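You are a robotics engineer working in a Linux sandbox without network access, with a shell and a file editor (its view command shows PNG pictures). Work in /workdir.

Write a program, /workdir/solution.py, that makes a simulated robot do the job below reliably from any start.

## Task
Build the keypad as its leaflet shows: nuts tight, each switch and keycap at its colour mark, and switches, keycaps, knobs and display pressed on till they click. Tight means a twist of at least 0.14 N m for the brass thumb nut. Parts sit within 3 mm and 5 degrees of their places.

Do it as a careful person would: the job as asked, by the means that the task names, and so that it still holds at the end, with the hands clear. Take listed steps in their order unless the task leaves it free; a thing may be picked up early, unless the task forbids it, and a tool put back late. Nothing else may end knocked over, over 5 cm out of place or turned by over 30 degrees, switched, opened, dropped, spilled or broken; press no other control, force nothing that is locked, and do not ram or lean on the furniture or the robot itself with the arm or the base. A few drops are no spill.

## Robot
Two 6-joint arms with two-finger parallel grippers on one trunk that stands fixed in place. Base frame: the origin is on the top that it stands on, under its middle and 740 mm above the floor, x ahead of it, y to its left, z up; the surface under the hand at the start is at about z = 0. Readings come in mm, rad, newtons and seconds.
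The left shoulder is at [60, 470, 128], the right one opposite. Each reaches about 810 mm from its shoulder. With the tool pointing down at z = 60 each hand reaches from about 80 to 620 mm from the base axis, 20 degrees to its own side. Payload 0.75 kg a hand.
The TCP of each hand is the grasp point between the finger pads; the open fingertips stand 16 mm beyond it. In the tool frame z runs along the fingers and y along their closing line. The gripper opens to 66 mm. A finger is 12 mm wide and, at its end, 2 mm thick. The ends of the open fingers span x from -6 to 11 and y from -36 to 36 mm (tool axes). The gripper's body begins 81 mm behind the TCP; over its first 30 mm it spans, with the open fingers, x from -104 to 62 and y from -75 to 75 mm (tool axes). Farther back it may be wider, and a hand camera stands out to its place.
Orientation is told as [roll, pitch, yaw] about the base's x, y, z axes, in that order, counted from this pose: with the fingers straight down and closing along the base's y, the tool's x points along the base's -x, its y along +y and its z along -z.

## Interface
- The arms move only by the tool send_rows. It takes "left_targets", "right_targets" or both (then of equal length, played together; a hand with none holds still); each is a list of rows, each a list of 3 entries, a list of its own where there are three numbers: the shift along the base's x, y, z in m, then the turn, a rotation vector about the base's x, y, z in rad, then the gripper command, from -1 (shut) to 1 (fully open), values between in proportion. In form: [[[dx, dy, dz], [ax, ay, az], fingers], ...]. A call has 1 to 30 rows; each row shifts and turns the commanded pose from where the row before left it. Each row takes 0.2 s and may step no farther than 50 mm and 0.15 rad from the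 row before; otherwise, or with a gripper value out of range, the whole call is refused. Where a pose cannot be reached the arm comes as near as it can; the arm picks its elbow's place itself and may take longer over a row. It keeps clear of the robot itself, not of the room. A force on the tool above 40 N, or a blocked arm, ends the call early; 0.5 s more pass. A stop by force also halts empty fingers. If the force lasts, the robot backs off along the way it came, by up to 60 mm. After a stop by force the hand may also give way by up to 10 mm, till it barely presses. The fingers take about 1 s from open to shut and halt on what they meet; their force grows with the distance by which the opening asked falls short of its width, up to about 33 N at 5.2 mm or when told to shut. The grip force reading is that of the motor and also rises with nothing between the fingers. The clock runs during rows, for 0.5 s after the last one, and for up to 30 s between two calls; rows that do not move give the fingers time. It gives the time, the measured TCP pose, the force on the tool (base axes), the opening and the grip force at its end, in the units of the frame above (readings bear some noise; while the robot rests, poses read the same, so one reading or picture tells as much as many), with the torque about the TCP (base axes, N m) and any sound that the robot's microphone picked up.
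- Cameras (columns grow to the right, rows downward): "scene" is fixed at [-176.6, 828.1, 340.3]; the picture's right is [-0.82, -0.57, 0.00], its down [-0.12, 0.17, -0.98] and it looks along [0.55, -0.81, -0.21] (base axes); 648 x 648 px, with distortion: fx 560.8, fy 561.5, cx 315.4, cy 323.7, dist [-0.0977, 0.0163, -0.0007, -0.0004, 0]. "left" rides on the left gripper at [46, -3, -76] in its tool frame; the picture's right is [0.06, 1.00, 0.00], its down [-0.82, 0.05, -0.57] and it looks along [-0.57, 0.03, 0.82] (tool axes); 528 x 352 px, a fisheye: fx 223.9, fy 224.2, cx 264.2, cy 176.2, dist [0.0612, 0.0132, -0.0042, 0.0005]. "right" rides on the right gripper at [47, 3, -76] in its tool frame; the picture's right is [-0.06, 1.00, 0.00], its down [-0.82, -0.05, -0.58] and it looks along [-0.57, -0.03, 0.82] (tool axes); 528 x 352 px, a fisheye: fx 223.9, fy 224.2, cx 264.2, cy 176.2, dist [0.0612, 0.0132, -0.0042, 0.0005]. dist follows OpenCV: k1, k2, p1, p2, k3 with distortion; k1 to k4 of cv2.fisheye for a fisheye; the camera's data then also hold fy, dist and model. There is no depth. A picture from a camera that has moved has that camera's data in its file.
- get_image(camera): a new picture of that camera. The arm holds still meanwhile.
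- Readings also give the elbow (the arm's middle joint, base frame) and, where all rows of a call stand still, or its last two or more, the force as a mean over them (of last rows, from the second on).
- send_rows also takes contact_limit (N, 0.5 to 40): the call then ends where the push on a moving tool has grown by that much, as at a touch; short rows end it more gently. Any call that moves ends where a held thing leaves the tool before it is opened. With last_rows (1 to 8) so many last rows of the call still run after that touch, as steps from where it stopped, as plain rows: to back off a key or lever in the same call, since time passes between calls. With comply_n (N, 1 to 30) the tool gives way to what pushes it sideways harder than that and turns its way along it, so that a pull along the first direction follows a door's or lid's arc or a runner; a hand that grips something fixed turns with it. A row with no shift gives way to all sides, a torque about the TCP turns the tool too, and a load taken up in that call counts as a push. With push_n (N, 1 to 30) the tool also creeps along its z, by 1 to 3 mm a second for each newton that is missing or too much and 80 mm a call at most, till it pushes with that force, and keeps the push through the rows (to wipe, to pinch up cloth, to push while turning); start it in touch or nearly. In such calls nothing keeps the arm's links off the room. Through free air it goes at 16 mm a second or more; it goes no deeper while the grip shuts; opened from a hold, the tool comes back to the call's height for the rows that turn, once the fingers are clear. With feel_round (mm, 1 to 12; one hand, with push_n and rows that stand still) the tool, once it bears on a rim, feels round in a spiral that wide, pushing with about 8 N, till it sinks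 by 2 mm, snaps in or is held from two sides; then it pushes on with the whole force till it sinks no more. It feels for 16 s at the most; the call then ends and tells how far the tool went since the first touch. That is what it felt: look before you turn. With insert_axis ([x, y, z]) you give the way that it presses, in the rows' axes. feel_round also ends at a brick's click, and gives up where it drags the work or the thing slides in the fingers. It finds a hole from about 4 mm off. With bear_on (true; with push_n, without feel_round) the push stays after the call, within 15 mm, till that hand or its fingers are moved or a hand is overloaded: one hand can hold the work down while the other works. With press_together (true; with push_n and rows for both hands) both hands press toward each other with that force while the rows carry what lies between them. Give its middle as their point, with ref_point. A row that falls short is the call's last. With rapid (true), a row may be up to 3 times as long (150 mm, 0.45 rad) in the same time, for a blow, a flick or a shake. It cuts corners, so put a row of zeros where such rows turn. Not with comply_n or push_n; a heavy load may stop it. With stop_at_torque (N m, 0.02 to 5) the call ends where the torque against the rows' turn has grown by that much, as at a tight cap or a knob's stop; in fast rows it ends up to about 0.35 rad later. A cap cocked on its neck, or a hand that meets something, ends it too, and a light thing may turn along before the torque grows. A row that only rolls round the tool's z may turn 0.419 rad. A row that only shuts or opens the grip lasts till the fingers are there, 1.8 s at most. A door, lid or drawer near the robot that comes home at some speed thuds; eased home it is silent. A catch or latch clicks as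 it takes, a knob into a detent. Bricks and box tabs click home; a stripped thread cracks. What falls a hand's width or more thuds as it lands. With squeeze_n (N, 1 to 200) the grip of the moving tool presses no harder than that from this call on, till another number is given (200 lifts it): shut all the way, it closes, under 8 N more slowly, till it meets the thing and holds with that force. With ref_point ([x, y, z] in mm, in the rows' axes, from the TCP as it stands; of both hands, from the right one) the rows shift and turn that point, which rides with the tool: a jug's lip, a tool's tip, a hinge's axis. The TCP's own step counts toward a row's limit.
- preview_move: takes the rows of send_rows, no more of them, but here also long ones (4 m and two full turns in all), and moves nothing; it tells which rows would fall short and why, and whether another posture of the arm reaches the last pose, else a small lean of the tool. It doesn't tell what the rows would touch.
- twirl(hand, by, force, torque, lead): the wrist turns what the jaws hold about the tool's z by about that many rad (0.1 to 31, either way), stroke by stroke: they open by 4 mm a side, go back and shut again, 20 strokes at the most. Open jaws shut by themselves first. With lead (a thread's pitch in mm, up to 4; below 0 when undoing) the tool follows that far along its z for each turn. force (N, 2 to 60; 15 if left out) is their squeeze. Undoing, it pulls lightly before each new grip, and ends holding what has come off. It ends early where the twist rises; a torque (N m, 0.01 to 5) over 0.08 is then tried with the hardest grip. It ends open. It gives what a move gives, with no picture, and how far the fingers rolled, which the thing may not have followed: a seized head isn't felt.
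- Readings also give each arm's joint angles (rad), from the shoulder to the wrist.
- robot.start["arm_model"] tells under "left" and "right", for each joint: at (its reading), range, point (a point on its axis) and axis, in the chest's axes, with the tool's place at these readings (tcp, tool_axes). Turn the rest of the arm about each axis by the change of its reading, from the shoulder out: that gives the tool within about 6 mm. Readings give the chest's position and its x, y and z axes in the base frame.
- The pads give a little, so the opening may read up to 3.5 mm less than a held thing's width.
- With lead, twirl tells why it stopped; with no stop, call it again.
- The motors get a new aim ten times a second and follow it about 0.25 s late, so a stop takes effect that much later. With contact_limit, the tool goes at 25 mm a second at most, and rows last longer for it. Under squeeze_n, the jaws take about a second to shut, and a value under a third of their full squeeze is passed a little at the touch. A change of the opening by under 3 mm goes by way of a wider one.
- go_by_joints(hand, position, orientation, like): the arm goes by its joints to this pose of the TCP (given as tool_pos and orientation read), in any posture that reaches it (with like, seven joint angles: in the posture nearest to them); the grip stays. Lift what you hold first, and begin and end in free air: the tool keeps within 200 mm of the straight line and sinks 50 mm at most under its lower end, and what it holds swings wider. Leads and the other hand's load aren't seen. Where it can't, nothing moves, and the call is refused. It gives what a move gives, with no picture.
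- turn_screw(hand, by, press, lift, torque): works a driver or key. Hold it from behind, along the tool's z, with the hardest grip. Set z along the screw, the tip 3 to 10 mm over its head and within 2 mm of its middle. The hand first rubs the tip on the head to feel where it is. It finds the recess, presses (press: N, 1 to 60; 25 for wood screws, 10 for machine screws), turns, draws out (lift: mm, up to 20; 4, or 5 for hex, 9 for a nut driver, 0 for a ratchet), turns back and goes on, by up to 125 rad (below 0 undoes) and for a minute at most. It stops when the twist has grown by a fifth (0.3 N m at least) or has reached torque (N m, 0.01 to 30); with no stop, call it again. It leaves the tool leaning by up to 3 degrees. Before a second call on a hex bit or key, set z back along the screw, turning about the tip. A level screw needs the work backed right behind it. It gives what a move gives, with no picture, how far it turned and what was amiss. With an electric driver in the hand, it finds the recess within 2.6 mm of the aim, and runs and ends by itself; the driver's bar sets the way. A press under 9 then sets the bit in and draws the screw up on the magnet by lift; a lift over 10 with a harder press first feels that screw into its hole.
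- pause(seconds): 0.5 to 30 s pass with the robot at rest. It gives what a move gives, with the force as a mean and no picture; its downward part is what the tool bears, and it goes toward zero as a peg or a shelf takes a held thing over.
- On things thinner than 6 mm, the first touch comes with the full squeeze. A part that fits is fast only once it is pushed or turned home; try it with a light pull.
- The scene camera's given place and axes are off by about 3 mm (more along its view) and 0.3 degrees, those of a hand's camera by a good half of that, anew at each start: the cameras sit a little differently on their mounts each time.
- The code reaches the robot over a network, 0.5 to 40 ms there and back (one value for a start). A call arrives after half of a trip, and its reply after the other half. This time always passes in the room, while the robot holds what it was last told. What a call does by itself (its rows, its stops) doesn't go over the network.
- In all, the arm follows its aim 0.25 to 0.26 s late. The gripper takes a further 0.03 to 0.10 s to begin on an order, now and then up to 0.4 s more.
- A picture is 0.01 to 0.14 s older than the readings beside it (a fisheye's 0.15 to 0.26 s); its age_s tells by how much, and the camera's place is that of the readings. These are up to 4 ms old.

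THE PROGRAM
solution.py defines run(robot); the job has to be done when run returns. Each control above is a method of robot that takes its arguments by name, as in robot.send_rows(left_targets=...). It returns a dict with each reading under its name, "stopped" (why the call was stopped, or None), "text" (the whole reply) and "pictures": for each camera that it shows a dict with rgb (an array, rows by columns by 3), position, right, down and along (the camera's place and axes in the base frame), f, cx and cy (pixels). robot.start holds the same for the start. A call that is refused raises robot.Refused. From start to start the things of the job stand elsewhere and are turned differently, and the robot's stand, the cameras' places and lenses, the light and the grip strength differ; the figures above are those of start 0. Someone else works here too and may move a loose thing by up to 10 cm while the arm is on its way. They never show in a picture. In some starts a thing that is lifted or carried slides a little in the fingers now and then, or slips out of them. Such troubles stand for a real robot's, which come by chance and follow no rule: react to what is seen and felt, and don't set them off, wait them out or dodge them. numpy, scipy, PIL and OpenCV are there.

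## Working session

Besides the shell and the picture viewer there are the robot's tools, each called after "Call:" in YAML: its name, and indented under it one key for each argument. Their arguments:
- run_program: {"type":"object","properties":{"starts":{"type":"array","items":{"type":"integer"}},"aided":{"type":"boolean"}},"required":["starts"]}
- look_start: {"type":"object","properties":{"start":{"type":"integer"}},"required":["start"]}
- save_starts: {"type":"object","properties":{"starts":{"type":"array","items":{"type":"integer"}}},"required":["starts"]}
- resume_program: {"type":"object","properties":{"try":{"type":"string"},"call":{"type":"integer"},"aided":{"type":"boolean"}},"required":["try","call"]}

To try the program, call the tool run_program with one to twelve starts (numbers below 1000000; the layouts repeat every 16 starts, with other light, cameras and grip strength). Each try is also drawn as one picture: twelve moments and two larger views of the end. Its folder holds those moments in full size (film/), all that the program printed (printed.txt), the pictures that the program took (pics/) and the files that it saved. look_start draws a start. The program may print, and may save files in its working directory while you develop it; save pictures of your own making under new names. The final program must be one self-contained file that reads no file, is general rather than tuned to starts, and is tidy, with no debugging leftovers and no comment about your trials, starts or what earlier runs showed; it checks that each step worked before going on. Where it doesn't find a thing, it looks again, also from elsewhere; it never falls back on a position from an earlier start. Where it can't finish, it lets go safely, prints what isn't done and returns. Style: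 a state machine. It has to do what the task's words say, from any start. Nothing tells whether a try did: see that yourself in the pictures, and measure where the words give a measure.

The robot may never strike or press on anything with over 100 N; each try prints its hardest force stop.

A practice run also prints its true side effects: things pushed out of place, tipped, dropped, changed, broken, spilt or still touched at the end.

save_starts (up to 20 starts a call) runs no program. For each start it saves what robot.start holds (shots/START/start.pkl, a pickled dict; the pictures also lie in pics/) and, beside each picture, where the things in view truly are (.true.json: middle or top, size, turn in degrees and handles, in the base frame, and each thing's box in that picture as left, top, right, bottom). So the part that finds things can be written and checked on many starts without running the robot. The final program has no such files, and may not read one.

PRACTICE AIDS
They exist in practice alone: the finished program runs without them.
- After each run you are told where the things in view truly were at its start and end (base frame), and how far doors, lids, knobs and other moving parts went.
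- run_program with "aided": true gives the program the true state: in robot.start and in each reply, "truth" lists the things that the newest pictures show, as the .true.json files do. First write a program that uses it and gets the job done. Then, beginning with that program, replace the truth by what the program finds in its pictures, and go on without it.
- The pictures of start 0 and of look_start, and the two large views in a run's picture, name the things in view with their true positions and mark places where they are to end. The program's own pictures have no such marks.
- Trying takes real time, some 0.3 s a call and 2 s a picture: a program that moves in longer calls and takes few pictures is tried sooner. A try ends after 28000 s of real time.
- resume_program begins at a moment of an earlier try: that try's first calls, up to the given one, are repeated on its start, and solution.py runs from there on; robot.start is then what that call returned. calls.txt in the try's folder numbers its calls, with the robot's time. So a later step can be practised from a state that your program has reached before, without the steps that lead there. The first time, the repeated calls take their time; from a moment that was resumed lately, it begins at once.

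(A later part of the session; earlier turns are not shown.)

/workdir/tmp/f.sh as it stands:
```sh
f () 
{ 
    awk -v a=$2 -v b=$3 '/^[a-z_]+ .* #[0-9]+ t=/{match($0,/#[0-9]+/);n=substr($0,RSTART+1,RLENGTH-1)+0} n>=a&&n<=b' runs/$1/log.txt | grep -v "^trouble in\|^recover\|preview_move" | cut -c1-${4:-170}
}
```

```bash
cd /workdir; cat src/a_base.py src/m_arm.py
```

```text
"""Builds the keypad: boards onto the case, nuts, switches, keycaps, display and knobs.

Lengths are in mm, angles in rad, poses are 4 x 4 matrices. A part's own frame has its origin in
the middle of its underside, x along the key row (red to yellow) and y toward the orange rim.
"""
from collections import namedtuple
from copy import copy
from itertools import product, takewhile

import cv2
import numpy as np
from scipy.spatial.transform import Rotation
from scipy.special import ndtri
from scipy.stats import theilslopes

cv2.setNumThreads(1)


# ---------------------------------------------------------------- poses

def pose(at=(0, 0, 0), turn=(0, 0, 0)):
    """The pose with this origin and this rotation vector."""
    result = np.eye(4)
    result[:3, :3] = cv2.Rodrigues(np.array(turn, float))[0]
    result[:3, 3] = at
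    return result


def level(at, yaw=0.0):
    return pose(at, (0, 0, yaw))


def hand_down(at, yaw=0.0):
    """The tool pose with the fingers straight down."""
    return level(at, yaw) @ np.diag([-1.0, 1.0, -1.0, 1.0])


def inverse(frame):
    return np.linalg.inv(frame)


def apply(frame, points):
    return np.asarray(points, float) @ frame[:3, :3].T + frame[:3, 3]


def turn_of(frame):
    return Rotation.from_matrix(frame[:3, :3]).as_rotvec()


def yaw_of(frame):
    return np.arctan2(frame[1, 0], frame[0, 0])


def tilt_of(frame):
    return np.arccos(np.clip(frame[2, 2], -1, 1))


def wrap(angle, period=2 * np.pi):
    return (angle + period / 2) % period - period / 2


def nudged(frame, step):
    """The frame shifted by step[:3] and turned about its own origin by step[3:], in outer axes."""
    result = pose(turn=step[3:]) @ frame
    result[:3, 3] = frame[:3, 3] + step[:3]
    return result


def step_to(start, goal):
    """The step that nudges start into goal."""
    return np.r_[goal[:3, 3] - start[:3, 3], turn_of(goal @ inverse(start))]


def unit(vectors):
    return vectors / (np.linalg.norm(vectors, axis=-1, keepdims=True) + 1e-12)


def first(entry):
    return entry[0]


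def jacobian(function, values, steps):
    """The function's value and its slopes by finite differences."""
    here = function(values)
    columns = [(function(values + step * axis) - here) / step for step, axis in zip(steps, np.eye(len(values)))]
    return here, np.array(columns).T


def robust_step(slopes, errors, scale, offsets, spreads, trust=1):
    """A Gauss-Newton step under a Cauchy loss, with a Gaussian prior that pulls the offsets to zero."""
    weighted = slopes.T * trust / (scale ** 2 + errors ** 2)
    prior = 1 / np.asarray(spreads, float) ** 2
    return -np.linalg.solve(weighted @ slopes + np.diag(prior), weighted @ errors + prior * offsets)


# ---------------------------------------------------------------- arm geometry

SHOULDERS = {"left": np.array([60.0, 470.0, 128.0]), "right": np.array([60.0, -470.0, 128.0])}
LINKS = [((0, 0, 0), 2), ((0, 0, 0), 1), ((59.55, 0, 300), 1), ((0, 0, 300), 2), ((0, 0, 0), 1), ((0, 0, 0), 2)]
WRIST_TO_TCP = 199.8
MOUNTS = {"left": pose((46.5, -2.8, -76.48), np.radians([-28.10, -26.45, 83.61])),
          "right": pose((46.42, 2.8, -76.28), np.radians([-26.89, -28.56, 90.22]))}


def chain(side, joints):
    """The tool's pose, and the axis and place of each joint."""
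    frame, axes, places = pose(SHOULDERS[side]), [], []
    for angle, (offset, axis) in zip(joints, LINKS):
        frame = frame @ pose(offset, angle * np.eye(3)[axis])
        axes.append(frame[:3, axis])
        places.append(frame[:3, 3])
    return frame @ pose((0, 0, WRIST_TO_TCP)), np.array(axes), np.array(places)


def joints_for(side, tool):
    """The joint angles of a tool pose with the elbow up, or None out of reach."""
    wrist = tool[:3, 3] - WRIST_TO_TCP * tool[:3, 2] - SHOULDERS[side]
    upper, lower, crook = np.hypot(59.55, 300), 300.0, np.arctan2(59.55, 300)
    span = np.linalg.norm(wrist)
    if not 60 < span < upper + lower:
        return None
    bend = np.arccos((span ** 2 - upper ** 2 - lower ** 2) / (2 * upper * lower))
    lean = np.arccos(wrist[2] / span) - np.arctan2(lower * np.sin(bend), upper + lower * np.cos(bend))
    swing = np.arctan2(wrist[1], wrist[0])
    rest = (inverse(level((0, 0, 0), swing) @ pose(turn=(0, lean + bend, 0))) @ tool)[:3, :3]
    return np.array([swing, lean - crook, bend + crook, np.arctan2(rest[1, 2], rest[0, 2]),
                     np.arccos(np.clip(rest[2, 2], -1, 1)), np.arctan2(rest[2, 1], -rest[2, 0])])


class Calibration:
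    """How an arm's true pose differs from its readings, where its camera truly sits and how it blurs."""

    # Joint offsets, sag of shoulder and elbow, lean and height of the stand.
    SPREADS = np.array([0.02, 0.02, 0.02, 0.05, 0.05, 0.05, 0.008, 0.008, 0.004, 0.004, 1.0])

    def __init__(self, side):
        self.side = side
        self.values = np.zeros(len(self.SPREADS))
        self.mount, self.blur = MOUNTS[side], 1.0

    def true_pose(self, joints, values=None):
        values = self.values if values is None else values
        forearm = np.sin(joints[1] + joints[2])
        sag = [0, values[6] * (np.sin(joints[1] + 0.2) + 0.6 * forearm - 1), values[7] * (forearm - 0.8), 0, 0, 0]
        shoulder = SHOULDERS[self.side]
        stand = pose(shoulder + (0, 0, values[10]), (values[8], values[9], 0)) @ pose(-shoulder)
        return stand @ chain(self.side, joints + values[:6] + sag)[0]

    def to_true(self, read):
        return self.true_pose(joints_for(self.side, read))

    def to_read(self, true):
        """The pose that the readings show when the tool is truly here, or None out of reach."""
        read = true
        for _ in range(6):
            joints = joints_for(self.side, read)
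            if joints is None:
                return None
            read = read @ inverse(self.true_pose(joints)) @ true
        return read


# ---------------------------------------------------------------- moving an arm

FULL_OPENING = 66.0
TRAVEL_HEIGHT = 90.0
LONGEST_SPAN = 598.0        # from shoulder to wrist
STIFFNESS = np.array([400.0, 400.0, 180.0, 60.0, 60.0, 10.0])     # of the joints, in N m for each rad
LIGHT_PUSH = 9.5            # in N, for a part that has not yet found its hole
UP = np.array([0, 0, 1.0])
GRIPPER_BODY = np.array([(x, sign * y, -81) for x, y in ((-104, 25), (-25, 75), (25, 75), (62, 25)) for sign in (1, -1)])
SIDE_WALL, LEAFLETS = 615.0, 575.0      # the y and the x that the hand's body has to stay within


class Trouble(Exception):
    """A step did not work out."""


def raised(frame, by):
    return pose(by * UP) @ frame


def reach_of(side, points):
    """How far points lie from a shoulder, seen from above."""
    return np.linalg.norm(np.asarray(points)[..., :2] - SHOULDERS[side][:2], axis=-1)


def outward_at(side, frame):
    return unit(np.r_[frame[:2, 3] - SHOULDERS[side][:2], 0])


def span_of(side, tool):
    return np.linalg.norm(apply(tool, (0, 0, -WRIST_TO_TCP)) - SHOULDERS[side])


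def eased(side, tool, longest=LONGEST_SPAN):
    """The pose, leant outward about the TCP as far as it takes to come within the arm's reach."""
    for _ in range(160):
        if span_of(side, tool) > longest:
            tool = nudged(tool, np.r_[0, 0, 0, 0.005 * np.cross(outward_at(side, tool), UP)])
    return tool


def line(start, goal, pace):
    """Poses along the straight way from start to goal, pace mm apart at most."""
    step = step_to(start, goal)
    count = int(np.ceil(max(np.linalg.norm(step[:3]) / pace, np.linalg.norm(step[3:]) / 0.1, 1)))
    return [nudged(start, step * k / count) for k in range(1, count + 1)]


def grip_pose(at, yaw=0.0, lean=0.0):
    """The tool pose that has the middle of the fingertips at this point, leaning about their closing line."""
    return hand_down(at, yaw) @ pose(turn=(0, lean, 0)) @ pose((-FINGER_MIDDLE, 0, -FINGERTIP))


def shortfall(room):
    """The cost of too little room: 0 from a room of 1 up, 1 where there is none."""
    return float(np.sum(np.maximum(1 - np.asarray(room), 0) ** 2))


def strain(side, tool):
    """How near a tool pose comes to the arm's limits and to the room: 0 when easy, above 1 when not to be used."""
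    joints = joints_for(side, tool)
    if joints is None:
        return 100.0
    body = apply(tool, GRIPPER_BODY)
    elbow = abs(SHOULDERS[side][1] + 300 * np.sin(joints[1]) * np.sin(joints[0]))
    to_feet = min(np.linalg.norm(body[:, :2] - middle, axis=1).min() - radius for middle, radius in FEET)
    return shortfall([(LONGEST_SPAN - span_of(side, tool)) / 45, (3.0 - joints[2]) / 0.3, (1.7 - abs(joints[3])) / 0.5,
                      (2.15 - joints[4]) / 0.2, (joints[4] - 0.15) / 0.2, (2.9 - abs(joints[5])) / 0.5,
                      (SIDE_WALL - 15 - elbow) / 40, (SIDE_WALL - np.abs(body[:, 1]).max()) / 30,
                      (body[:, 2].min() - 28) / 15, to_feet / 25, (LEAFLETS - body[:, 0].max()) / 50])


def sweep(side, start, goal, pace):
    """Poses between two poses, along which all joints turn evenly."""
    ends = [joints_for(side, eased(side, frame)) for frame in (start, goal)]
    if any(joints is None for joints in ends):
        raise Trouble(f"the {side} arm does not reach there")

    def poses(count):
        return [chain(side, joints)[0] for joints in np.linspace(*ends, count + 1)]

    coarse = poses(8)
    steps = np.linalg.norm(np.reshape([step_to(a, b) for a, b in zip(coarse, coarse[1:])], (8, 2, 3)), axis=2)
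    return poses(int(np.ceil(8 * np.max(steps / (pace, 0.135)) + 1e-6)))[1:]


def way_out(side, frame):
    """Two poses that lead from near the robot's feet to where the hand can turn freely."""
    drawn_out = pose(outward_at(side, frame) * max(260 - reach_of(side, frame[:3, 3]), 0)) @ frame
    swing = pose(SHOULDERS[side], (0, 0, 0.05 * np.sign(SHOULDERS[side][1]))) @ pose(-SHOULDERS[side])
    swung = drawn_out
    while np.linalg.norm(swung[:2, 3]) < 200:
        swung = swing @ swung
    return [drawn_out, swung]


class Arm:
    """One arm with its camera. Goals are true poses; the calibration turns them into commands."""

    def __init__(self, robot, side):
        self.robot, self.side = robot, side
        self.calibration = Calibration(side)
        self.gains = (1, 1, 1)
        self.reply = robot.start
        self.aim = self.read_pose()     # the commanded pose
        self.sure_of_aim = False
        self.lag = np.zeros(6)          # how far the joints stay behind their aim at the end of a descent
        self.gap = FULL_OPENING
        self.sounds = ""

    def reading(self, name):
        return np.array(self.reply[f"{self.side}_{name}"])

    def read_pose(self):
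        frame = hand_down(self.reading("tool_pos"))
        frame[:3, :3] = Rotation.from_euler("xyz", self.reading("orientation")).as_matrix() @ frame[:3, :3]
        return frame

    def true_pose(self):
        return self.calibration.to_true(self.read_pose())

    def to_read(self, goal):
        for longest in (604, 598, 590, 580):
            read = self.calibration.to_read(eased(self.side, goal, longest))
            if read is not None:
                return eased(self.side, read)
        raise Trouble(f"the {self.side} arm does not reach there")

    def listen(self, reply):
        self.sounds += "".join(row for row in reply["text"].splitlines() if row.startswith("heard"))
        return reply

    def clicked(self):
        """Whether something has snapped in and has not popped out again."""
        return self.sounds.rfind("snap") > self.sounds.rfind("pop")

    def look(self):
        picture = self.listen(self.robot.get_image(camera=self.side))["pictures"][self.side]
        return View(picture, self.calibration, float(self.reading("opening")), self.gains)

    def rows(self, aims):
        fingers = float(np.clip(2 * self.gap / FULL_OPENING - 1, -1, 1))
        steps = [step_to(a, b) for a, b in zip([self.aim] + aims, aims)]
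        return {f"{self.side}_targets": [[(step[:3] / 1000).tolist(), step[3:].tolist(), fingers] for step in steps]}

    def follow(self, aims, **options):
        """Sends one row for each commanded pose. Returns why the arm stopped early, if it did."""
        for begin in range(0, len(aims), 30):
            batch = [eased(self.side, aim) for aim in aims[begin:begin + 30]]
            self.reply = self.listen(self.robot.send_rows(**self.rows(batch), **options))
            stopped = self.reply["stopped"] or ("out of reach" if "out of reach" in self.reply["text"] else None)
            if stopped:
                self.aim, self.sure_of_aim = self.read_pose(), False
                return stopped
            self.aim = batch[-1]
        return None

    def take_command(self):
        """Makes the commanded pose a known one again; the hand has to be in free air."""
        aim = eased(self.side, raised(self.read_pose(), 10))
        orientation = Rotation.from_matrix((aim @ hand_down((0, 0, 0)))[:3, :3]).as_euler("xyz")
        self.reply = self.robot.go_by_joints(hand=self.side, position=aim[:3, 3].tolist(),
                                             orientation=orientation.tolist(),
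                                             like=self.reading("joint angles").tolist())
        self.aim, self.sure_of_aim = aim, True

    def move(self, aims):
        stopped = self.follow(aims)
        if stopped:
            raise Trouble(f"the {self.side} arm was stopped on its way: {stopped}")

    def shift(self, step, pace=20.0, rest=0, **options):
        """Shifts (and turns) the commanded pose in a straight line."""
        aims = line(self.aim, nudged(self.aim, np.r_[step, np.zeros(6 - len(step))]), pace)
        return self.follow(aims + aims[-1:] * rest, **options)

    def rise(self, by, pace=15.0):
        """Lifts the hand into free air."""
        self.shift(by * UP, pace, rest=2)
        if not self.sure_of_aim:
            self.take_command()

    def way_to(self, aim, over, pace):
        """Commanded poses that lead up to the height over, across, and down to the aim."""
        start, end = (eased(self.side, raised(frame, max(over - frame[2, 3], 0))) for frame in (self.aim, aim))
        stops = [start, end]
        if np.linalg.norm(step_to(start, end) / (90, 90, 500, 0.4, 0.4, 0.4)) > 1:
            stops[1:1] = way_out(self.side, start) + way_out(self.side, end)[::-1]
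        aims = line(self.aim, start, 25) if start[2, 3] > self.aim[2, 3] + 1 else []
        for before, after in zip(stops, stops[1:]):
            aims += [] if np.allclose(before, after) else sweep(self.side, before, after, pace)
        return aims + (line(end, aim, 25) if end[2, 3] > aim[2, 3] + 1 else [aim])

    def can_go(self, goal):
        """Whether the way to this pose keeps clear of the robot itself."""
        aims = self.way_to(self.to_read(goal), TRAVEL_HEIGHT, 40.0)
        if all(np.linalg.norm(aim[:2, 3] - middle) > radius + 150 for aim in aims for middle, radius in FEET):
            return True
        rows = self.rows(aims[::-(1 + len(aims) // 30)][::-1])
        return "every row is in reach" in self.robot.preview_move(**rows)["text"]

    def go(self, goal, over=TRAVEL_HEIGHT, pace=40.0):
        """Comes to rest at about this pose, crossing at the height over or higher."""
        aims = self.way_to(self.to_read(goal), over, pace)
        self.move(aims + aims[-1:] * 3)

    def land(self, goal, tolerance=0.5, over=0.0, pace=40.0, attempts=4):
        """Comes down onto this pose, and again until it is within tolerance. Returns the step that is left.

        Coming from a leaning, turned pose above, all joints take up their friction the same way each time."""
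        read = self.to_read(goal)
        for attempt in range(attempts):
            aim = nudged(read, self.lag)
            above = nudged(aim, np.r_[32 * UP, 0.05 * outward_at(self.side, read) + 0.03 * UP])
            way = self.way_to(above, over, pace) if over and not attempt else line(self.aim, above, 20)
            self.move(way + [above] * 2 + line(above, raised(aim, 11), 7) + line(raised(aim, 11), aim, 3) + [aim] * 2)
            miss = step_to(self.read_pose(), read)
            self.lag = self.lag + miss * (0.6 if attempt else 1)
            if np.linalg.norm(miss * (1, 1, 0.25, 30, 30, 60)) < tolerance * (1 + attempt / 4):
                break
        return miss

    def arrive(self, goal, over=TRAVEL_HEIGHT, pace=40.0):
        """Comes down onto a pose in free air at a new place, and learns the joints' lag there."""
        self.lag = np.zeros(6)
        self.land(goal, over=over, pace=pace, attempts=1)

    def sink_to(self, height, beyond=3.0):
        """Lowers the tool to this true height, aiming at most beyond mm deeper. Returns how far above it stays."""
        left = self.true_pose()[2, 3] - height
        room = left + beyond
        while left > 0.5 and room > 0.3:
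            step = min(max(left - 0.7, 0.8), room)
            self.move(line(self.aim, raised(self.aim, -step), 3.0) + [raised(self.aim, -step)])
            room, left = room - step, self.true_pose()[2, 3] - height
        return left

    def set_gap(self, gap, squeeze=200):
        self.gap = min(gap, FULL_OPENING)
        self.follow([self.aim] * 2, squeeze_n=squeeze)

    def holds(self, width):
        return self.gap == 0 and max(width - 4, 2) < self.reading("opening") < width + 2

    def roll(self, by, step=0.41, **options):
        """Turns the tool about its own axis. Returns why it stopped early, if it did."""
        count = int(np.ceil(abs(by) / step))
        aims = [self.aim @ level((0, 0, 0), by * k / count) for k in range(1, count + 1)]
        return self.follow(aims + aims[-1:] * 2, **options)

    def roll_to(self, angle, step=0.41, **options):
        return self.roll(angle - joints_for(self.side, self.aim)[5], step, **options)

    def push(self):
        return float(self.reading("contact_force")[2])

    def twist(self):
        return float(self.reading("torque")[2])

    def feel_down(self, depth, force=3.0):
        """Lowers the tool until it just bears on something, by this depth at most. Returns whether it does."""
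        free, top = self.push(), self.read_pose()[2, 3]
        lead = self.aim[2, 3] - top
        while top - self.read_pose()[2, 3] < depth:
            self.move([raised(self.aim, -2.5)] * 3)
            lost = lead - (self.aim[2, 3] - self.read_pose()[2, 3])
            if self.push() - free > force and lost > 1 or lost > 8:
                log('    felt after %.1f lost %.1f push %.1f'%(top-self.read_pose()[2,3],lost,self.push()-free))  #dbg
                self.move([raised(self.aim, lost)] * 2)
                return True
        return False

    def press(self, force, depth, lightly=0.0):
        """Bears straight down until something snaps, up to this force and depth, and eases off again.

        Over the first mm of the way, as many as lightly tells, it gives only a light push."""
        start, free, top = self.aim, self.push(), self.read_pose()[2, 3]
        joints = joints_for(self.side, start)
        tool, axes, places = chain(self.side, joints)
        # Under a load the soft joints would also push sideways, unless the aim gives way with them.
        bent = joints - np.cross(axes, tool[:3, 3] - places)[:, 2] / 1000 / STIFFNESS
        give = step_to(start, chain(self.side, bent)[0]) * (1, 1, 0, 1, 1, 1)
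        load = 0.0
        seen = []  #dbg
        for sunk in np.arange(2.5, depth + 1.5 * force, 2.5):
            if self.follow([nudged(raised(start, -sunk), 0.45 * max(load - 6, 0) * give)] * 3):
                return
            load, down = self.push() - free, top - self.read_pose()[2, 3]
            seen.append('%.1f/%.0f'%(down,load))  #dbg
            if self.clicked() or load > (force if down > lightly else LIGHT_PUSH) or down > depth:
                break
        log('    press lightly %.1f'%lightly,*seen)  #dbg
        self.move(line(self.aim, raised(start, -down), 8.0))

    def feel_round(self, force):
        """Seeks the hole under the part in the hand and pushes the part into it."""
        self.follow([self.aim] * 30, push_n=force, feel_round=3)
        self.aim, self.sure_of_aim = self.read_pose(), False
```

```bash
cd /workdir; cat src/n_survey.py src/o_plan.py; cat solution.py
```

```text
# ---------------------------------------------------------------- looking over the bench

# Where each hand looks from, as x, y, z and yaw.
SURVEYS = {
    "left": [(400, 290, 150, 0), (290, 290, 150, 0), (300, 290, 90, 1.57), (380, 250, 90, 0.3), (400, 130, 150, 0),
             (330, 250, 100, -1.57), (330, 100, 150, -1.57), (280, 20, 130, -1.57), (200, 120, 150, -1.57),
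             (250, 280, 100, -2.9), (250, 100, 130, -0.5), (300, 400, 150, 0)],
    "right": [(330, -430, 150, 0), (400, -300, 150, 0), (400, -150, 150, 0), (300, -30, 150, 0.6),
              (330, -60, 130, 1.57), (230, -60, 150, 1.57), (230, -170, 150, 1.57), (230, -300, 150, 1.57),
              (260, -420, 150, 1.57), (250, -330, 100, 2.9), (200, -170, 100, 2.9), (300, -250, 80, 1.57),
              (320, -220, 80, 0), (330, -300, 80, -1.57), (200, -250, 150, -1.57), (260, -480, 150, -1.57)]}
# The height at which each hand sees things of a strong colour, and how unsure that is.
COLOUR_HEIGHTS = {
    "left": {"pink": (22, 1), "orange": (25, 2), "green": (16, 8)},
    "right": {"red": (13, 3), "yellow": (13, 2), "green": (13, 3), "blue": (13, 3), "orange": (25, 2), "purple": (12, 3)}}
TOUCH_PLACES = np.array([(230, -340, 0), (410, -340, 0), (420, -60, 0), (230, -60, 0)])


def look_from(arm, stops):
    """Takes a picture from each stop."""
    views = []
    for *at, yaw in stops:
        arm.go(hand_down(at, yaw), over=75)
        views.append(arm.look())
    return views


def align(arm, views, touches=()):
    align_views(arm.calibration, views, COLOUR_HEIGHTS[arm.side], touches)
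    for view in views:
        view.refresh(arm.gains)


def calibrate(arm):
    """Looks over the arm's side of the bench and fits the calibration to the pictures, which it returns."""
    arm.gap = FULL_OPENING
    arm.take_command()
    views = look_from(arm, SURVEYS[arm.side])
    fit_mount(arm.calibration, views)
    arm.gains = white_balance(views)
    for view in views:
        view.refresh(arm.gains)
    align(arm, views)
    return views


def touch_mat(arm, spots):
    """Touches the mat with the shut fingers at each spot. Returns the joint angles of the touches that met it."""
    arm.gap, touches = 0, []
    for spot in spots:
        arm.arrive(grip_pose(spot + 20 * UP), over=70)
        touched = arm.feel_down(30)
        log('  touch',spot.round(),touched,'%.1f'%(apply(arm.true_pose(),(FINGER_MIDDLE,0,FINGERTIP))[2]-MAT_TOP))  #dbg
        if touched and apply(arm.true_pose(), (FINGER_MIDDLE, 0, FINGERTIP))[2] < MAT_TOP + 8:
            touches.append(joints_for(arm.side, arm.read_pose()))
    arm.rise(40)
    arm.gap = FULL_OPENING
    return touches


def park(arm):
    *at, yaw = SURVEYS[arm.side][-1]
    arm.go(hand_down(at, yaw), over=110)


def look_at(arm, at, height, earlier=()):
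    """Takes a picture of this point from the easiest pose whose camera is well away from those of earlier views."""
    options = []
    for yaw, lean, back in product(np.arange(12) * np.pi / 6, (0, 0.25, 0.5), (0, 35, 70)):
        tool = grip_pose(at + height * UP, yaw, lean) @ pose((back, 0, 0))
        camera = apply(tool, arm.calibration.mount[:3, 3])
        cost = strain(arm.side, tool) + lean + back / 60 + 0.02 * np.linalg.norm(turn_of(tool @ inverse(arm.aim)))
        options.append((cost + shortfall([np.linalg.norm(camera - view.camera[:3, 3]) / 80 for view in earlier]) * 3, tool))
    for cost, tool in sorted(options, key=first)[:12]:
        if cost < 3 and arm.can_go(tool):
            arm.go(tool)
            return arm.look()
    raise Trouble(f"the {arm.side} hand cannot look at {at.round()}")


# ---------------------------------------------------------------- choosing grips and places

# For each kind of part: how high above its underside the fingertips take it; the height of its underside in the
# case's frame where it first meets its seat, where it has surely found it and where it is home; the hardest push.
Fitting = namedtuple("Fitting", "tips entry found home force")
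FITTINGS = {"nut": Fitting(4, STUD_TOP, 20, 16.6, 0), "switch": Fitting(7.5, 16.6, 14.3, 11.6, 16),
            "cap": Fitting(3.5, 26.6, 21.3, 22.6, 14), "display": Fitting(3, 15.6, 13.8, 11.6, 16),
            "knob": Fitting(4, 29, 26, 20, 18)}
TIGHT = 0.14            # the twist of a tight nut, in N m
NUT_OFF_MIDDLE = 2.5    # a nut is held nearer to the tool's axis than the middle of the fingertips is
# part is the pose of the part, tool that of the tool in the part's frame; direct grips are fit for mounting it.
Grip = namedtuple("Grip", "cost part tool width gap direct")
# end is -1 or 1 along the case, grip the tool's pose in the case's frame, way the poses that the case goes through.
Drag = namedtuple("Drag", "worth side end grip way")


def clearance(points, boxes):
    """How far the points stay from the table and from boxes, each a pose and two corners; below 0 inside."""
    least = points[:, 2].min()
    for frame, (low, high) in boxes:
        local = (points - frame[:3, 3]) @ frame[:3, :3]
        beyond = np.maximum(low - local, local - high)
        least = min(least, np.min(np.linalg.norm(np.maximum(beyond, 0), axis=1) + np.minimum(beyond.max(axis=1), 0)))
    return least


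def finger_ends(gap):
    """Points on the outside of the fingers' ends, in the tool's frame."""
    rings = [(16.2, -1.4, 8.5, 2), (9, -4, 10, 5), (2, -6.5, 11.3, 8), (-10, -11, 13.7, 13.5)]
    return np.array([(x, sign * (gap / 2 + y), z) for z, back, front, thick in rings
                     for x in np.linspace(back, front, 3) for y in (0, thick) for sign in (1, -1)])


def crowding(tool, gap, boxes):
    """The cost of the fingers and the gripper's body coming near to other things."""
    return shortfall([clearance(apply(tool, finger_ends(gap)), boxes) / 2.2, clearance(apply(tool, GRIPPER_BODY), boxes) / 12])


def grips(side, kind, frame, boxes):
    """The ways to take hold of a small part, the best first."""
    shape, options = SHAPES[kind], []
    if not shape.period and tilt_of(frame) > 0.1:
        frame = frame @ level((0, 0, 0), np.arctan2(-frame[2, 0], frame[2, 1]))
    for quarter in np.arange(0, 3.99, 1 if shape.period else 1 / 3):
        lengthwise = kind == "display" and quarter % 2 == 1
        part = frame @ level((0, 0, 0), (quarter - lengthwise) * np.pi / 2)
        width = shape.size[0 if lengthwise else 1]
        tools = [(grip_pose(shape.middle, lengthwise * np.pi / 2, lean) @ pose((0, 0, depth)), 1 + abs(lean) - depth / 8, False)
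                 for lean in np.radians(range(-150, 151, 10)) for depth in (3, 1, -1)]
        if tilt_of(frame) < 0.12 and lengthwise == (kind == "display"):
            tool = grip_pose(FITTINGS[kind].tips * UP, lengthwise * np.pi / 2)
            tools.append((tool @ pose((NUT_OFF_MIDDLE * (kind == "nut"), 0, 0)), 0, True))
        for tool, cost, direct in tools:
            if (part @ tool)[2, 2] < -0.6:
                cost += 2 * strain(side, part @ tool) + 2 * abs((part @ tool)[2, 1])
                options += [Grip(cost + crowding(part @ tool, width + room, boxes) + extra, part, tool, width, width + room, direct)
                            for room, extra in ((15, 0), (7, 0.4)) if cost < 6]
    return sorted(options, key=first)


def setting_down(side, kind, held, at, boxes):
    """The tool pose that sets a held part down on this point as nearly upright as the arm can."""
    options = []
    for yaw, lean in product(np.arange(12) * np.pi / 6, np.arange(-0.85, 0.66, 0.05)):
        tool = grip_pose(at, yaw, lean)
        lowest = min(SHAPES[kind].lowest(tool @ held), apply(tool, finger_ends(20))[:, 2].min())
        tool = raised(tool, at[2] - lowest)
        cost = 3 * tilt_of(tool @ held) + strain(side, tool) + strain(side, raised(tool, 60))
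        options.append((cost + shortfall([clearance(apply(tool, GRIPPER_BODY), boxes) / 15]), tool))
    return min(options, key=first)[1]


def board_grips():
    """The tool poses that hold a board by its long edges, with the nearer hole in the camera's view."""
    return [grip_pose((-32 * np.cos(yaw), 0, -1.5), yaw) for yaw in (0, np.pi)]


def board_view(frame, tool):
    """The tool pose from which to look at a board that is taken or laid down with this grip."""
    return raised(frame @ tool @ pose((40, 0, 0)), 42)


def by_header(tool):
    """The same grip, moved onto the header of the circuit board."""
    return pose(HEADER.mean(axis=0) - 3.5 * UP - apply(tool, (FINGER_MIDDLE, 0, FINGERTIP))) @ tool


def away_from_mat(view, board, frame):
    """For a board on the table with the mat's edge close along one side, the way off it (-1 or 1 across); else 0."""
    near, far = (grey_share(view, apply(frame, [(x, sign * (board.size[1] / 2 + 11), 5) for x in range(-60, 61, 5)]))
                 for sign in (-1, 1))
    return np.sign(near - far) if frame[2, 3] < 4.5 and abs(near - far) > 0.3 else 0


def footprint(board, frame):
    return apply(frame, square(*board.size[:2]))


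def awkwardness(case, boards_left, mat):
    """How badly the case lies for the arms that have to work on it."""
    ends = apply(case, [(x, y + CIRCUIT.seat[1], 0) for x, y in ENCODERS])
    room = [(575 - reach_of("right", ends).max()) / 35, (ends[:, 0].min() - 150) / 40, (440 - ends[:, 0].max()) / 30,
            (min(inside(mat, corner) for corner in footprint(CASE, case)) + 15) / 20]
    if boards_left:
        room.append((575 - reach_of("left", apply(case, [(0, 0, 0), (0, STUD_Y, 0)])).max()) / 30)
    return shortfall(room)


def beside_case(case, points):
    """How far points lie outside the case, seen from above."""
    local = (np.reshape(points, (-1, 3)) - case[:3, 3]) @ case[:3, :2]
    return np.linalg.norm(np.maximum(np.abs(local) - CASE.size[:2] / 2, 0), axis=1)


def dragged(case, end, goal):
    """The poses that the case goes through as the stud at one end (-1 or 1) is lifted and led to its goal.

    The feet at the other end trail behind it, like the wheel of a barrow."""
    stud, feet = (end * STUD_X[1], STUD_Y, 0), (-end * 110, 0, 0)
    frames = [level(case[:3, 3], yaw_of(case))]
    start = apply(frames[0], stud)
    stop = np.r_[apply(goal, stud)[:2], start[2]]
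    for at in np.linspace(start, stop, 2 + int(np.linalg.norm(stop - start) / 8))[1:]:
        before, after = (complex(*(point - apply(frames[-1], feet))[:2]) for point in (apply(frames[-1], stud), at))
        frames.append(level(at, yaw_of(frames[-1]) + np.angle(after / before)) @ pose(-np.array(stud)))
    return frames


def next_drag(case, goal, mat, side_in_use):
    """The drag that brings the case nearest to its goal, an end that hangs over the mat's edge first; or None."""
    options = []
    for side, end, yaw in product(SHOULDERS, (-1, 1), (0, np.pi)):
        grip = grip_pose((end * STUD_X[1], STUD_Y, CASE.size[2]), yaw)
        way = list(takewhile(lambda frame: span_of(side, frame @ grip) < 612 and strain(side, eased(side, frame @ grip, 585)) < 1,
                             dragged(case, end, goal)))
        if len(way) > 2:
            overhang = max(25 - inside(mat, apply(case, (end * 110, 0, 0))), 0)
            ease = 4 * (side == side_in_use) + 0.5 * end * np.cos(yaw) - 3 * min(strain(side, case @ grip), 2)
            options.append(Drag(len(way) + overhang + ease, side, end, grip, way))
    return max(options, key=first, default=None)


def in_the_way(way, goal, points):
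    """Which small parts, given by their middles, the case would touch on this way or crowd at its goal."""
    return (np.min([beside_case(frame, points) for frame in way], axis=0) < 22) | (beside_case(goal, points) < 32)


def place_for_case(case, boards_left, mat, boards, parts):
    """A pose for the case that the arms reach well and that keeps clear of boards and parts, given as points."""
    options = []
    for x, y, yaw in product(range(250, 371, 10), range(-110, 41, 10), np.radians(range(-60, 61, 10))):
        goal = level((x, y, case[2, 3]), yaw_of(case) + wrap(yaw - yaw_of(case), np.pi))
        way = np.linalg.norm(step_to(case, goal) * (1, 1, 0, 0, 0, 100))
        near_boards = shortfall(beside_case(goal, boards).min(initial=100) / 15 - 0.5)
        options.append((awkwardness(goal, boards_left, mat) + near_boards + way / 3000, goal))
    options = [(cost + 0.15 * in_the_way(line(case, goal, 20), goal, parts).sum(), goal) for cost, goal in sorted(options, key=first)[:100]]
    return min(options, key=first)[1]
exec(open('/workdir/tmp/harness.py').read())
MOST_FAILURES=4;CAP=1330
def run(robot):
    S={}
    choose,align_,mp=Job.choose_step,Job.align_part,Job.mounting_pose
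    def choose_step(J):
        if J.surveyed and not S:
            rate=lambda p:max(s.fits.get(p,(0,))[0] for s in J.sightings)
            A=min(COLOURS,key=lambda c:rate(('switch',c)));B=min([c for c in COLOURS if c!=A],key=lambda c:rate(('cap',c)))
            of=lambda *p:[s for s in J.to_do if not s.board and s.part[:len(p)]==p]
            k=start_no()%2;k2=start_no()//2%2
            J.to_do=J.to_do[:3]+[of('knob')[k]]+of('switch',A)+of('cap',A)+[of('nut')[k2]]+of('switch',B)+[of('knob')[1-k]]+of('cap',B)+of('display')+[of('nut')[1-k2]]
            S.update(A=A,B=B);log('order',A,B,[(p,round(rate(p),2)) for p in PARTS if rate(p)<.8])
        if J.robot.time>CAP: J.left_undone+=J.to_do;J.to_do=[]
        return choose(J)
    def align_part(J):
        if start_no()%4==1 and J.step.part==('cap',S['A']) and not J.step.failures:
            J.arm.arrive(pose((0,0,0))@J.mounting_pose(20)@pose((-22,10,0)),over=75);J.arm.set_gap(30);J.arm.set_gap(0);raise Trouble('injected drop')
        return align_(J)
    def mounting_pose(J,h):
        F=mp(J,h)
        return pose((1.6,1.2,0))@F if J.step.part==('switch',S['B']) and not J.step.failures else F
    Job.choose_step,Job.align_part,Job.mounting_pose=choose_step,align_part,mounting_pose
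    dev_run(robot)
```

```bash
cd /workdir; . tmp/f.sh; f 028_start41 150 225 210; echo ======; f 028_start43 180 245 210
```

```text
check_board circuit board #158 t=340 cpu=73 wall=637
  case under it [-0.2 -0.2  0. ] [0.96 0.69] [230  34] [234  44]
  laid #160 [ 0.6 -0.3  1.4] [-0.2 -0.4 -0.2] [0.91 0.76] [202  69] [216  86]
DONE circuit board failures 0
  awkward 0.29 goal None None
find_board damper #160 t=342 cpu=73 wall=640
  case #162 [330.6  -3.8   6.8] [  0.1  -0.4 154.7] by [0.6 0.1 0.5] 0.89 0.80 [365  91] [406 109]
  board #164 [333.1 286.1  20.6] [ -0.5  -0.3 -89.4] [0.97 0.85] [202  45] [204  48]
pick_board damper #164 t=350 cpu=73 wall=650
  shut 26.9 [-1.6  1.2  1. ]
lay_board damper #169 t=361 cpu=74 wall=659
  held #171 [ 0.1 -0.8 -0.7] [ 0.3 -0.  -0.9] [0.88 0.81] [170  38] [189  42] to seat [ 3.2 -1.5 30.2] [-0.1 -0.7 -0.7]
  held #173 [-0.  -0.   0.4] [ 0.  -0.1  0.1] [0.91 0.89] [176  41] [189  41] to seat [ 0.5  0.  15.3] [-0.2 -0.1  0.1]
  case #173 [329.4  -3.4   6.6] [  0.   -0.1 154.8] by [ 1.2  0.1 -0.2] 0.88 0.55 [72 12] [77 17]
  holes [[-1.4, -0.3, 5.0], [-1.4, -0.3, 5.9]]
  held #176 [ 0. -0.  0.] [ 0.  -0.1  0.1] [0.92 0.87] [178  40] [189  41] to seat [-0.2  0.6 16.2] [ 0.2  0.1 -0.2]
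  case #176 [329.6  -3.6   7.1] [ -0.   -0.1 154.8] by [-0.2  0.   0.5] 0.87 0.61 [74 14] [80 18]
  holes [[-0.4, 0.4, 5.5], [-0.4, -0.1, 5.1]]
  held #182 [-0.2 -0.1 -0.2] [-0.1 -0.5  0.1] [0.95 0.61] [184  28] [189  41] to seat [-1.3 -0.4  3.9] [ 0.4 -0.3 -0.1]
  holes sunk [[-1.8, -0.2, -7.1], [-1.8, -0.7, -6.5]]
check_board damper #184 t=386 cpu=74 wall=700
  case under it [-1.2  0.2 -0.2] [0.71 0.74] [287  84] [400 109]
  laid #186 [ 0.6 -1.3  1.4] [ 0.  -0.5  0.1] [0.86 0.6 ] [179  32] [204  48]
DONE damper failures 0
  awkward 0.29 goal None None
find_board switch plate #186 t=388 cpu=75 wall=704
  case #188 [330.6  -4.1   6.6] [  0.2  -0.4 154.8] by [ 0.1 -0.2 -0.4] 0.55 0.83 [290 109] [520 127]
  board #190 [396.3 287.   18.5] [ -3.3   0.1 -89.5] [0.6 0.8] [127  44] [206  50]
pick_board switch plate #190 t=396 cpu=75 wall=714
  shut 30.0 [0.3 0.  0.5]
lay_board switch plate #196 t=408 cpu=75 wall=726
  held #198 [0.3 0.4 0.5] [ 0.1 -0.1 -0.4] [0.62 0.77] [118  34] [184  39] to seat [ 3.4  0.2 31.3] [-0.4 -0.7 -0.1]
  held #200 [ 0. -0.  0.] [0.  0.1 0. ] [0.48 0.77] [90 34] [182  39] to seat [ 0.7  0.5 12.2] [-0.2  0.1 -0.1]
  case #200 [332.3  -6.2   4.1] [ -0.    0.1 155. ] by [-2.5  1.1 -2.4] 0.84 0.79 [87 22] [99 23]
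  holes [[2.4, -0.3, 6.9], [2.4, -1.3, 7.9]]
  held #203 [ 0.1 -0.   0.1] [ 0.  -0.2 -0. ] [0.52 0.82] [96 36] [181  39] to seat [ 0.1 -0.2 13. ] [ 0.1 -0.2 -0.1]
  case #203 [333.9  -7.4   2.8] [ -0.    0.1 155.1] by [-1.9  0.5 -1.3] 0.87 0.79 [87 22] [95 23]
  holes [[1.4, -0.3, 6.7], [1.4, -1.0, 7.2]]
  held #205 [-0.1  0.  -0.2] [ 0.   0.1 -0. ] [0.49 0.84] [91 38] [181  40] to seat [ 0.3  0.3 12.1] [-0.  -0.2 -0. ]
  case #205 [334.4  -8.    2.4] [  0.    0.1 155.1] by [-0.7  0.3 -0.5] 0.87 0.79 [87 22] [95 23]
  holes [[0.6, 0.1, 5.0], [0.6, 0.1, 5.4]]
  held #208 [ 0.1 -0.1  0. ] [-0.2 -1.2  0.3] [0.53 0.86] [98 38] [181  39] to seat [-1.   1.3 12. ] [ 0.4 -0.6  0.1]
  holes sunk [[-1.5, 1.1, 4.1], [-1.5, 1.3, 5.5]]
TROUBLE the switch plate did not go over the studs 
lay_board switch plate #209 t=432 cpu=76 wall=772
  held #211 [-0.1 -0.   0.2] [-0.4  0.4  0.1] [0.59 0.84] [111  37] [182  39] to seat [ 2.7  0.7 28.6] [-1.  -0.4  0.1]
  held #216 [ 0.1 -0.  -0.1] [ 0.  -0.1 -0.1] [0.49 0.8 ] [91 35] [181  39] to seat [ 0.6 -0.  12.2] [ 0.1 -0.2 -0.2]
  case #216 [335.2  -8.7   1.8] [  0.    0.1 155.1] by [-1.1  0.3 -0.5] 0.89 0.74 [93 20] [99 22]
  holes [[1.5, -0.2, 5.1], [1.5, -0.6, 5.4]]
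  held #218 [-0.1 -0.  -0.4] [-0.  -0.6  0.1] [0.51 0.86] [95 37] [181  38] to seat [-0.1  0.2 12.3] [ 0.2 -0.5  0.2]
  case #218 [335.7  -9.2   1.5] [  0.    0.1 155.2] by [-0.7  0.3 -0.3] 0.87 0.68 [87 19] [95 23]
  holes [[0.5, -0.5, 5.0], [0.5, -0.1, 6.2]]
  held #221 [ 0.2 -0.   0.1] [-0.6 -1.3  0. ] [0.6  0.88] [112  38] [182  38] to seat [-1.8  1.7 12.7] [ 0.3 -0.9  0.1]
  holes sunk [[-2.1, 1.2, 4.4], [-2.1, 1.4, 6.6]]
TROUBLE the switch plate did not go over the studs 
lay_board switch plate #222 t=456 cpu=77 wall=830
  held #224 [1.2 0.2 2.4] [ 0.4 -0.1  0.2] [0.59 0.74] [110  32] [180  38] to seat [ 4.3  1.  28.4] [-0.3 -1.   0.4]
  held #229 [-0.4 -0.2 -1.8] [-0.1 -1.4 -0.1] [0.48 0.72] [89 31] [180  38] to seat [-0.8 -0.2 14. ] [ 0.2 -1.1 -0.3]
  case #229 [336.1  -9.5   1.3] [  0.    0.1 155.2] by [-0.5  0.1 -0.2] 0.85 0.70 [86 19] [96 22]
  holes [[-0.5, 0.1, 5.3], [-0.5, -0.7, 8.2]]
  held #232 [1.3 0.4 3.1] [ 0.2 -2.2  0.4] [0.65 0.53] [118  23] [176  38] to seat [-2.1  2.8 16.1] [ 1.3 -2.3 -0.1]
  holes sunk [[-2.5, 2.9, 5.6], [-2.6, 2.6, 11.6]]
TROUBLE the switch plate did not go over the studs 
======
check_board damper #188 t=384 cpu=71 wall=699
  case under it [-1.3  0.2 -0.4] [0.72 0.8 ] [292  90] [401 108]
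  laid #190 [ 0.1 -0.3  0.6] [-0.  -0.2  0. ] [0.84 0.7 ] [176  37] [204  48]
DONE damper failures 0
  awkward 0.03 goal None None
find_board switch plate #190 t=386 cpu=71 wall=703
  case #192 [329.8  -3.5   6.1] [  0.3  -0.4 149.7] by [ 0.1  0.1 -0.3] 0.80 0.88 [421 116] [519 127]
  board #194 [421.7 295.6  18.1] [ -1.8   0.1 -88.8] [0.65 0.76] [138  42] [206  50]
pick_board switch plate #194 t=394 cpu=71 wall=713
  shut 30.0 [-0.1  0.3  0.3]
lay_board switch plate #199 t=403 cpu=72 wall=725
  held #201 [ 0.3 -0.1 -1.6] [ 0.  -2.6 -0.2] [0.71 0.75] [134  33] [183  39] to seat [ 2.9  0.8 27.8] [-0.6 -3.2 -0.2]
  held #205 [-0.  -0.  -0.1] [-0.  -0.1 -0. ] [0.67 0.77] [126  34] [182  39] to seat [ 0.6 -0.5 12.2] [-0.  0.  0.]
  case #205 [328.9  -2.7   7. ] [  0.   -0.2 149.9] by [ 1.2 -0.2  0.8] 0.78 0.75 [75 21] [91 23]
  holes [[-1.2, -0.3, 4.0], [-1.2, -0.7, 4.3]]
  held #207 [0.1 0.  0.1] [ 0.  -0.1  0. ] [0.67 0.77] [125  34] [182  39] to seat [ 0.1  0.1 12.8] [-0.  -0.1  0.2]
  case #207 [328.3  -2.4   7.4] [ -0.   -0.2 149.9] by [ 0.6 -0.   0.4] 0.76 0.75 [71 21] [89 23]
  holes [[-1.1, -0.4, 5.2], [-1.1, 0.1, 5.0]]
  held #210 [0.1 0.  0.1] [ 0. -0. -0.] [0.63 0.75] [119  33] [183  39] to seat [ 0.5  0.4 12.4] [-0.1 -0.2 -0.3]
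  case #210 [328.   -1.4   7.9] [ -0.   -0.2 149.9] by [ 0.8 -0.7  0.5] 0.79 0.73 [81 19] [97 21]
  holes [[-0.7, 1.6, 4.4], [-0.7, 1.1, 4.6]]
  held #213 [ 0. -0.  0.] [-0.  -0.1  0. ] [0.7  0.73] [131  32] [182  39] to seat [ 0.6 -0.1 12.7] [-0.  -0.1  0.3]
  case #213 [327.6  -1.    8.5] [  0.   -0.2 149.9] by [ 0.5 -0.1  0.5] 0.79 0.61 [76 17] [91 23]
  holes [[-0.3, -0.4, 4.8], [-0.3, 0.8, 4.8]]
  held #217 [-0.3  0.  -0.3] [ 0.2  1.2 -0.3] [0.58 0.57] [109  25] [182  39] to seat [-1.2  0.6  5.9] [ 0.5  1.6 -0.1]
  holes sunk [[-1.6, 0.7, 0.9], [-1.7, 0.8, -3.7]]
TROUBLE the switch plate did not go over the studs 
lay_board switch plate #218 t=441 cpu=73 wall=808
  held #220 [ 0.1 -0.1  0.1] [-0.1 -1.2  0.4] [0.78 0.75] [145  33] [182  39] to seat [ 2.7  0.5 28.7] [-0.6 -1.8  0.5]
  held #222 [-0.  0. -0.] [-0. -0. -0.] [0.69 0.8 ] [129  35] [182  39] to seat [-0.2  0.1 12.6] [-0.2 -0.   0. ]
  case #222 [327.1  -0.7   8.8] [  0.   -0.2 149.9] by [ 0.6 -0.   0.3] 0.79 0.57 [74 16] [89 23]
  holes [[-1.0, 0.4, 5.0], [-1.0, 0.5, 4.9]]
  held #224 [0.1 0.  0.1] [-0.  -0.1  0. ] [0.7 0.8] [130  35] [182  39] to seat [ 0.8 -0.6 12.2] [-0.  -0.3 -0.1]
  case #224 [326.6  -0.2   9.2] [  0.   -0.2 149.9] by [ 0.7 -0.2  0.4] 0.77 0.57 [75 16] [92 23]
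  holes [[-0.6, -0.3, 4.0], [-0.6, -0.4, 4.8]]
  held #228 [ 0.1  0.  -0.1] [ 0.1 -0.5 -0. ] [0.66 0.75] [124  33] [182  39] to seat [-0.7 -0.   5.2] [ 0.3 -0.5 -0.2]
  holes sunk [[-1.4, 0.3, -2.7], [-1.4, -0.0, -1.8]]
check_board switch plate #230 t=457 cpu=74 wall=847
  case under it [-2.3  0.8 -1.9] [0.73 0.47] [251  54] [340 109]
  laid #232 [-0.5  1.4 -3.4] [0.4 2.  0.4] [0.24 0.18] [50 10] [206  50]
TROUBLE the switch plate does not lie on its seat 
  awkward 0.05 goal None None
find_board switch plate #233 t=461 cpu=74 wall=853
  locate switch plate 2 [343.3  32.2  15. ] [ 38.    0.5 149.3] [0.75 0.58]
  locate switch plate 2 [344.8  32.4  12.8] [ 37.5  -0.6 149.6] [0.79 0.52]
  board #241 [344.6  30.4  14.9] [ 35.2  -0.2 149.7] [0.81 0.8 ] [170  44] [206  50]
pick_board switch plate #241 t=487 cpu=81 wall=895
    felt after 2.3 lost 2.7 push 4.1
  shut 0.3 [-2.4 -3.6 -5.5]
TROUBLE the fingers missed the switch plate 
```

```bash
cd /workdir; cat tmp/dev.py; cat tmp/harness.py
```

```text
import glob,pickle,sys,time,os
import numpy as np
np.set_printoptions(precision=2,suppress=True,linewidth=200)
def log(*a): print(*a)
def ps(F): return '%s %s'%(F[:3,3].round(1),np.degrees(Rotation.from_matrix(F[:3,:3]).as_euler('xyz')).round(1))
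for _f in sorted(glob.glob('/workdir/src/[a-y]_*.py')): exec(compile(open(_f).read(),_f,'exec'))
def survey_data(st):
    f=glob.glob(f'/workdir/runs/01[12]_start{st}/data.pkl')[0];return pickle.load(open(f,'rb'))
def survey_views(st,h):
    D=survey_data(st);c=Calibration(h)
    V=[View(d['pic'],c,d['r'][h+'_opening']) for d in D['data'] if d['h']==h]
    op=[v for v in V if v.opening>60];fit_mount(c,op);g=white_balance(op)
    for v in V: v.refresh(g)
    T={}
    for t in D['start']['truth']+sum([d['truth'] for d in D['data']],[]):
        n=t['name']
        if 'nut' in n: n+=str(int(t['centre'][1])//20)
        T.setdefault(n,t)
    return c,V,g,T
def show(ims,cols,f='/workdir/tmp/a.png',rgb=True):
    ims=[np.clip(i,0,255).astype(np.uint8) for i in ims];ims=[i if i.ndim==3 else np.dstack([i]*3) for i in ims]
    H=max(i.shape[0] for i in ims)+2;W=max(i.shape[1] for i in ims)+2
    ims=[cv2.copyMakeBorder(i,0,H-i.shape[0],0,W-i.shape[1],0) for i in ims]
    while len(ims)%cols: ims.append(np.zeros_like(ims[0]))
    cv2.imwrite(f,np.vstack([np.hstack(ims[i:i+cols]) for i in range(0,len(ims),cols)])[...,::-1])
def label(im,t,c=(255,255,0),at=(2,11)):
    im=np.ascontiguousarray(np.clip(im,0,255).astype(np.uint8));cv2.putText(im,str(t),at,0,.4,c,1);return im
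HH={'left':{'pink':(22,.5),'orange':(22,2),'green':(16,8)},'right':{'red':(13,3),'yellow':(13,2),'green':(13,3),'blue':(13,3),'orange':(22,2),'purple':(12,3)}}
def mosaic(V,lo,hi,z,step=1.0):
    G=ground_grid(lo,hi,z,step);S=[]
    for v in V:
        uv=v.project(G);im=sample(v.rgb,uv);im[~(v.shows(uv)&near_camera(v,G))]=np.nan;S.append(im)
    import warnings
    with warnings.catch_warnings():
        warnings.simplefilter('ignore');return np.nan_to_num(np.nanmean(S,0))
def rec_views(run):
    out=[]
    for d in pickle.load(open(glob.glob(f'/workdir/runs/{run}/rec.pkl')[0],'rb')):
        c=Calibration(d['h']);c.values=d['cal'];c.mount=d['mount'];c.blur=d.get('blur',.8);v=View(d['pic'],c,d['op'],d['gains']);v.tag=d['tag'];v.truth={t['name']:t for t in d['truth'] or []};out.append(v)
    return out
def crop(v,at,r=32,s=5):
    c=v.project(np.array(at,float));g=np.stack(np.meshgrid(np.arange(-r,r,1/s),np.arange(-r,r,1/s)),-1)
    return cv2.remap(v.rgb,(c-g).astype(np.float32),None,cv2.INTER_CUBIC)
def cal_views(st,h,f='cal1.pkl'):
    c,V,g,T=survey_views(st,h);c.values=pickle.load(open('/workdir/tmp/'+f,'rb'))[st,h];V=[v for v in V if v.opening>60]
    for v in V:v.refresh(g)
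    return c,V,g,T
def recs(run):
    out={}
    for f in sorted(glob.glob(f'/workdir/runs/{run}/rec/*.pkl')):
        d=pickle.load(open(f,'rb'));c=Calibration(d['h']);c.values=d['cal'];c.mount=d['mount'];c.blur=d['blur'];v=View(d['pic'],c,d['op'],d['gains']);v.tag=d['tag'];v.truth={t['name']:t for t in d['truth'] or []};v.n=int(f[-8:-4]);out[v.n]=v
    return out
def flip(v,s=1): return label(cv2.resize(v.rgb[::-1,::-1],None,fx=s,fy=s,interpolation=cv2.INTER_CUBIC),f'{v.n} {v.tag}')
def overlay(v,items,s=2,im=None):
    "items: (points in world, colour)"
    im=np.clip(cv2.resize(v.rgb,None,fx=s,fy=s,interpolation=cv2.INTER_CUBIC),0,255).astype(np.uint8).copy()
    for p,c in items:
        for q in (v.project(p)+.5)*s-.5:
            if np.all(abs(q)<5000): cv2.circle(im,(int(q[0]*8),int(q[1]*8)),8,c,-1,shift=3)
    return label(im[::-1,::-1],f'{getattr(v,"n","")} {getattr(v,"tag","")}')
def board_pts(v,B,F): return apply(F,measure_outlines(v,B,F,2)[0])
def looks(st):
    "close looks of run 025: list of (at,[views],truth)"
    V=recs(f'025_start{st}');B=pickle.load(open(f'/workdir/runs/025_start{st}/B.pkl','rb'));out=[]
    for i,at in enumerate(B):
        vs=[v for v in V.values() if v.tag in((i,0),(i,1))]
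        if not vs or at[0]<10 or np.hypot(at[0]-60,at[1]+470)<112: continue
        p=vs[0].project(at);T=pickle.load(open(f'/workdir/runs/025_start{st}/rec/%04d.pkl'%vs[0].n,'rb'))['truth']
        near=[t for t in T if ('key ' in t['name'] or 'keycap' in t['name'] or 'nut' in t['name']) and np.linalg.norm(np.array(t['centre'][:2])-at[:2])<24]
        out.append((at,vs,min(near,key=lambda t:np.linalg.norm(np.array(t['centre'][:2])-at[:2])) if near else None))
    return out
def run_survey(run,h='right'):
    V=[v for v in recs(run).values() if v.tag=='survey' and v.calibration.side==h];d=pickle.load(open(f'/workdir/runs/{run}/cal_{h}.pkl','rb'));T={}
    for v in V:
        c=v.calibration;c.values,c.mount,c.blur=d['cal'],d['mount'],d['blur'];v.refresh(d['gains']);T.update(v.truth)
    return V,T
# dev harness: exec'd inside solution.py during development
exec(open('/workdir/tmp/dev.py').read())
import re,traceback
LOG=open('log.txt','w')
def log(*a): print(*a,file=LOG,flush=True)
def start_no(): return int(os.getcwd().split('start')[-1].split('_')[0])
def text(r): return ' '.join(l for l in r['text'].split('\n') if not re.match(r'(left_|right_|chest|time:|stops so far|hardest press|(left|right) joints allow)',l)).strip()[:200]
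def ps(F): return '%s %s'%(F[:3,3].round(1),np.degrees(Rotation.from_matrix(F[:3,:3]).as_euler('xyz')).round(1))
class Spy:
    def __init__(s,robot): s.r=robot;s.start=robot.start;s.n=0;s.truth={};s.Refused=robot.Refused;s.last=None;s.time=0;s.tag=''
    def __getattr__(s,name):
        f=getattr(s.r,name)
        def call(**k):
            r=f(**k);s.n+=1;s.last=r;s.time=r.get('time',s.time)
            for t in r.get('truth') or []: s.truth[t['name']]=t
            if name!='get_image' and text(r): log('  #%d'%s.n,name,{a:b for a,b in k.items() if a.startswith('stop')} or '','|',text(r))
            return r
        return call
def _look(a):
    r=a.robot.get_image(camera=a.side);p=r['pictures'][a.side]
    d=dict(h=a.side,pic=p,tag=a.robot.tag,op=float(a.reading('opening')),truth=r.get('truth'),cal=a.calibration.values.copy(),mount=a.calibration.mount,gains=a.gains,blur=a.calibration.blur)
    os.makedirs('rec',exist_ok=True);pickle.dump(d,open('rec/%04d.pkl'%a.robot.n,'wb'))
    v=View(p,a.calibration,float(a.reading('opening')),a.gains);v.n=a.robot.n;return v
Arm.look=_look
def traced(cls):
    import functools
    for name in 'survey clear_way move_case find_board pick_board start_nut lay_board put_board_back check_board find_part pick_part set_part_down check_hold align_part press_part press_from_above check_part run_nut_down take_nut_anew tighten_nut recover lose_part finish take_back final_check'.split():
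        if not hasattr(cls,name): continue
        def wrap_(f,name):
            @functools.wraps(f)
            def g(s):
                s.robot.tag=name+' '+(s.step.name if s.to_do else '');log('%s #%d t=%.0f cpu=%.0f wall=%.0f'%(s.robot.tag,s.robot.n,s.robot.time,time.process_time(),time.time()-T0));return f(s)
            return g
        setattr(cls,name,wrap_(getattr(cls,name),name))
T0=time.time();traced(Job)
def dev_run(robot,prepare=None):
    import contextlib
    J=Job(Spy(robot))
    if prepare: prepare(J)
    try:
        with contextlib.redirect_stdout(LOG): J.run()
    except Exception: log(traceback.format_exc())
    log('END t=%.0f'%J.robot.time)
```

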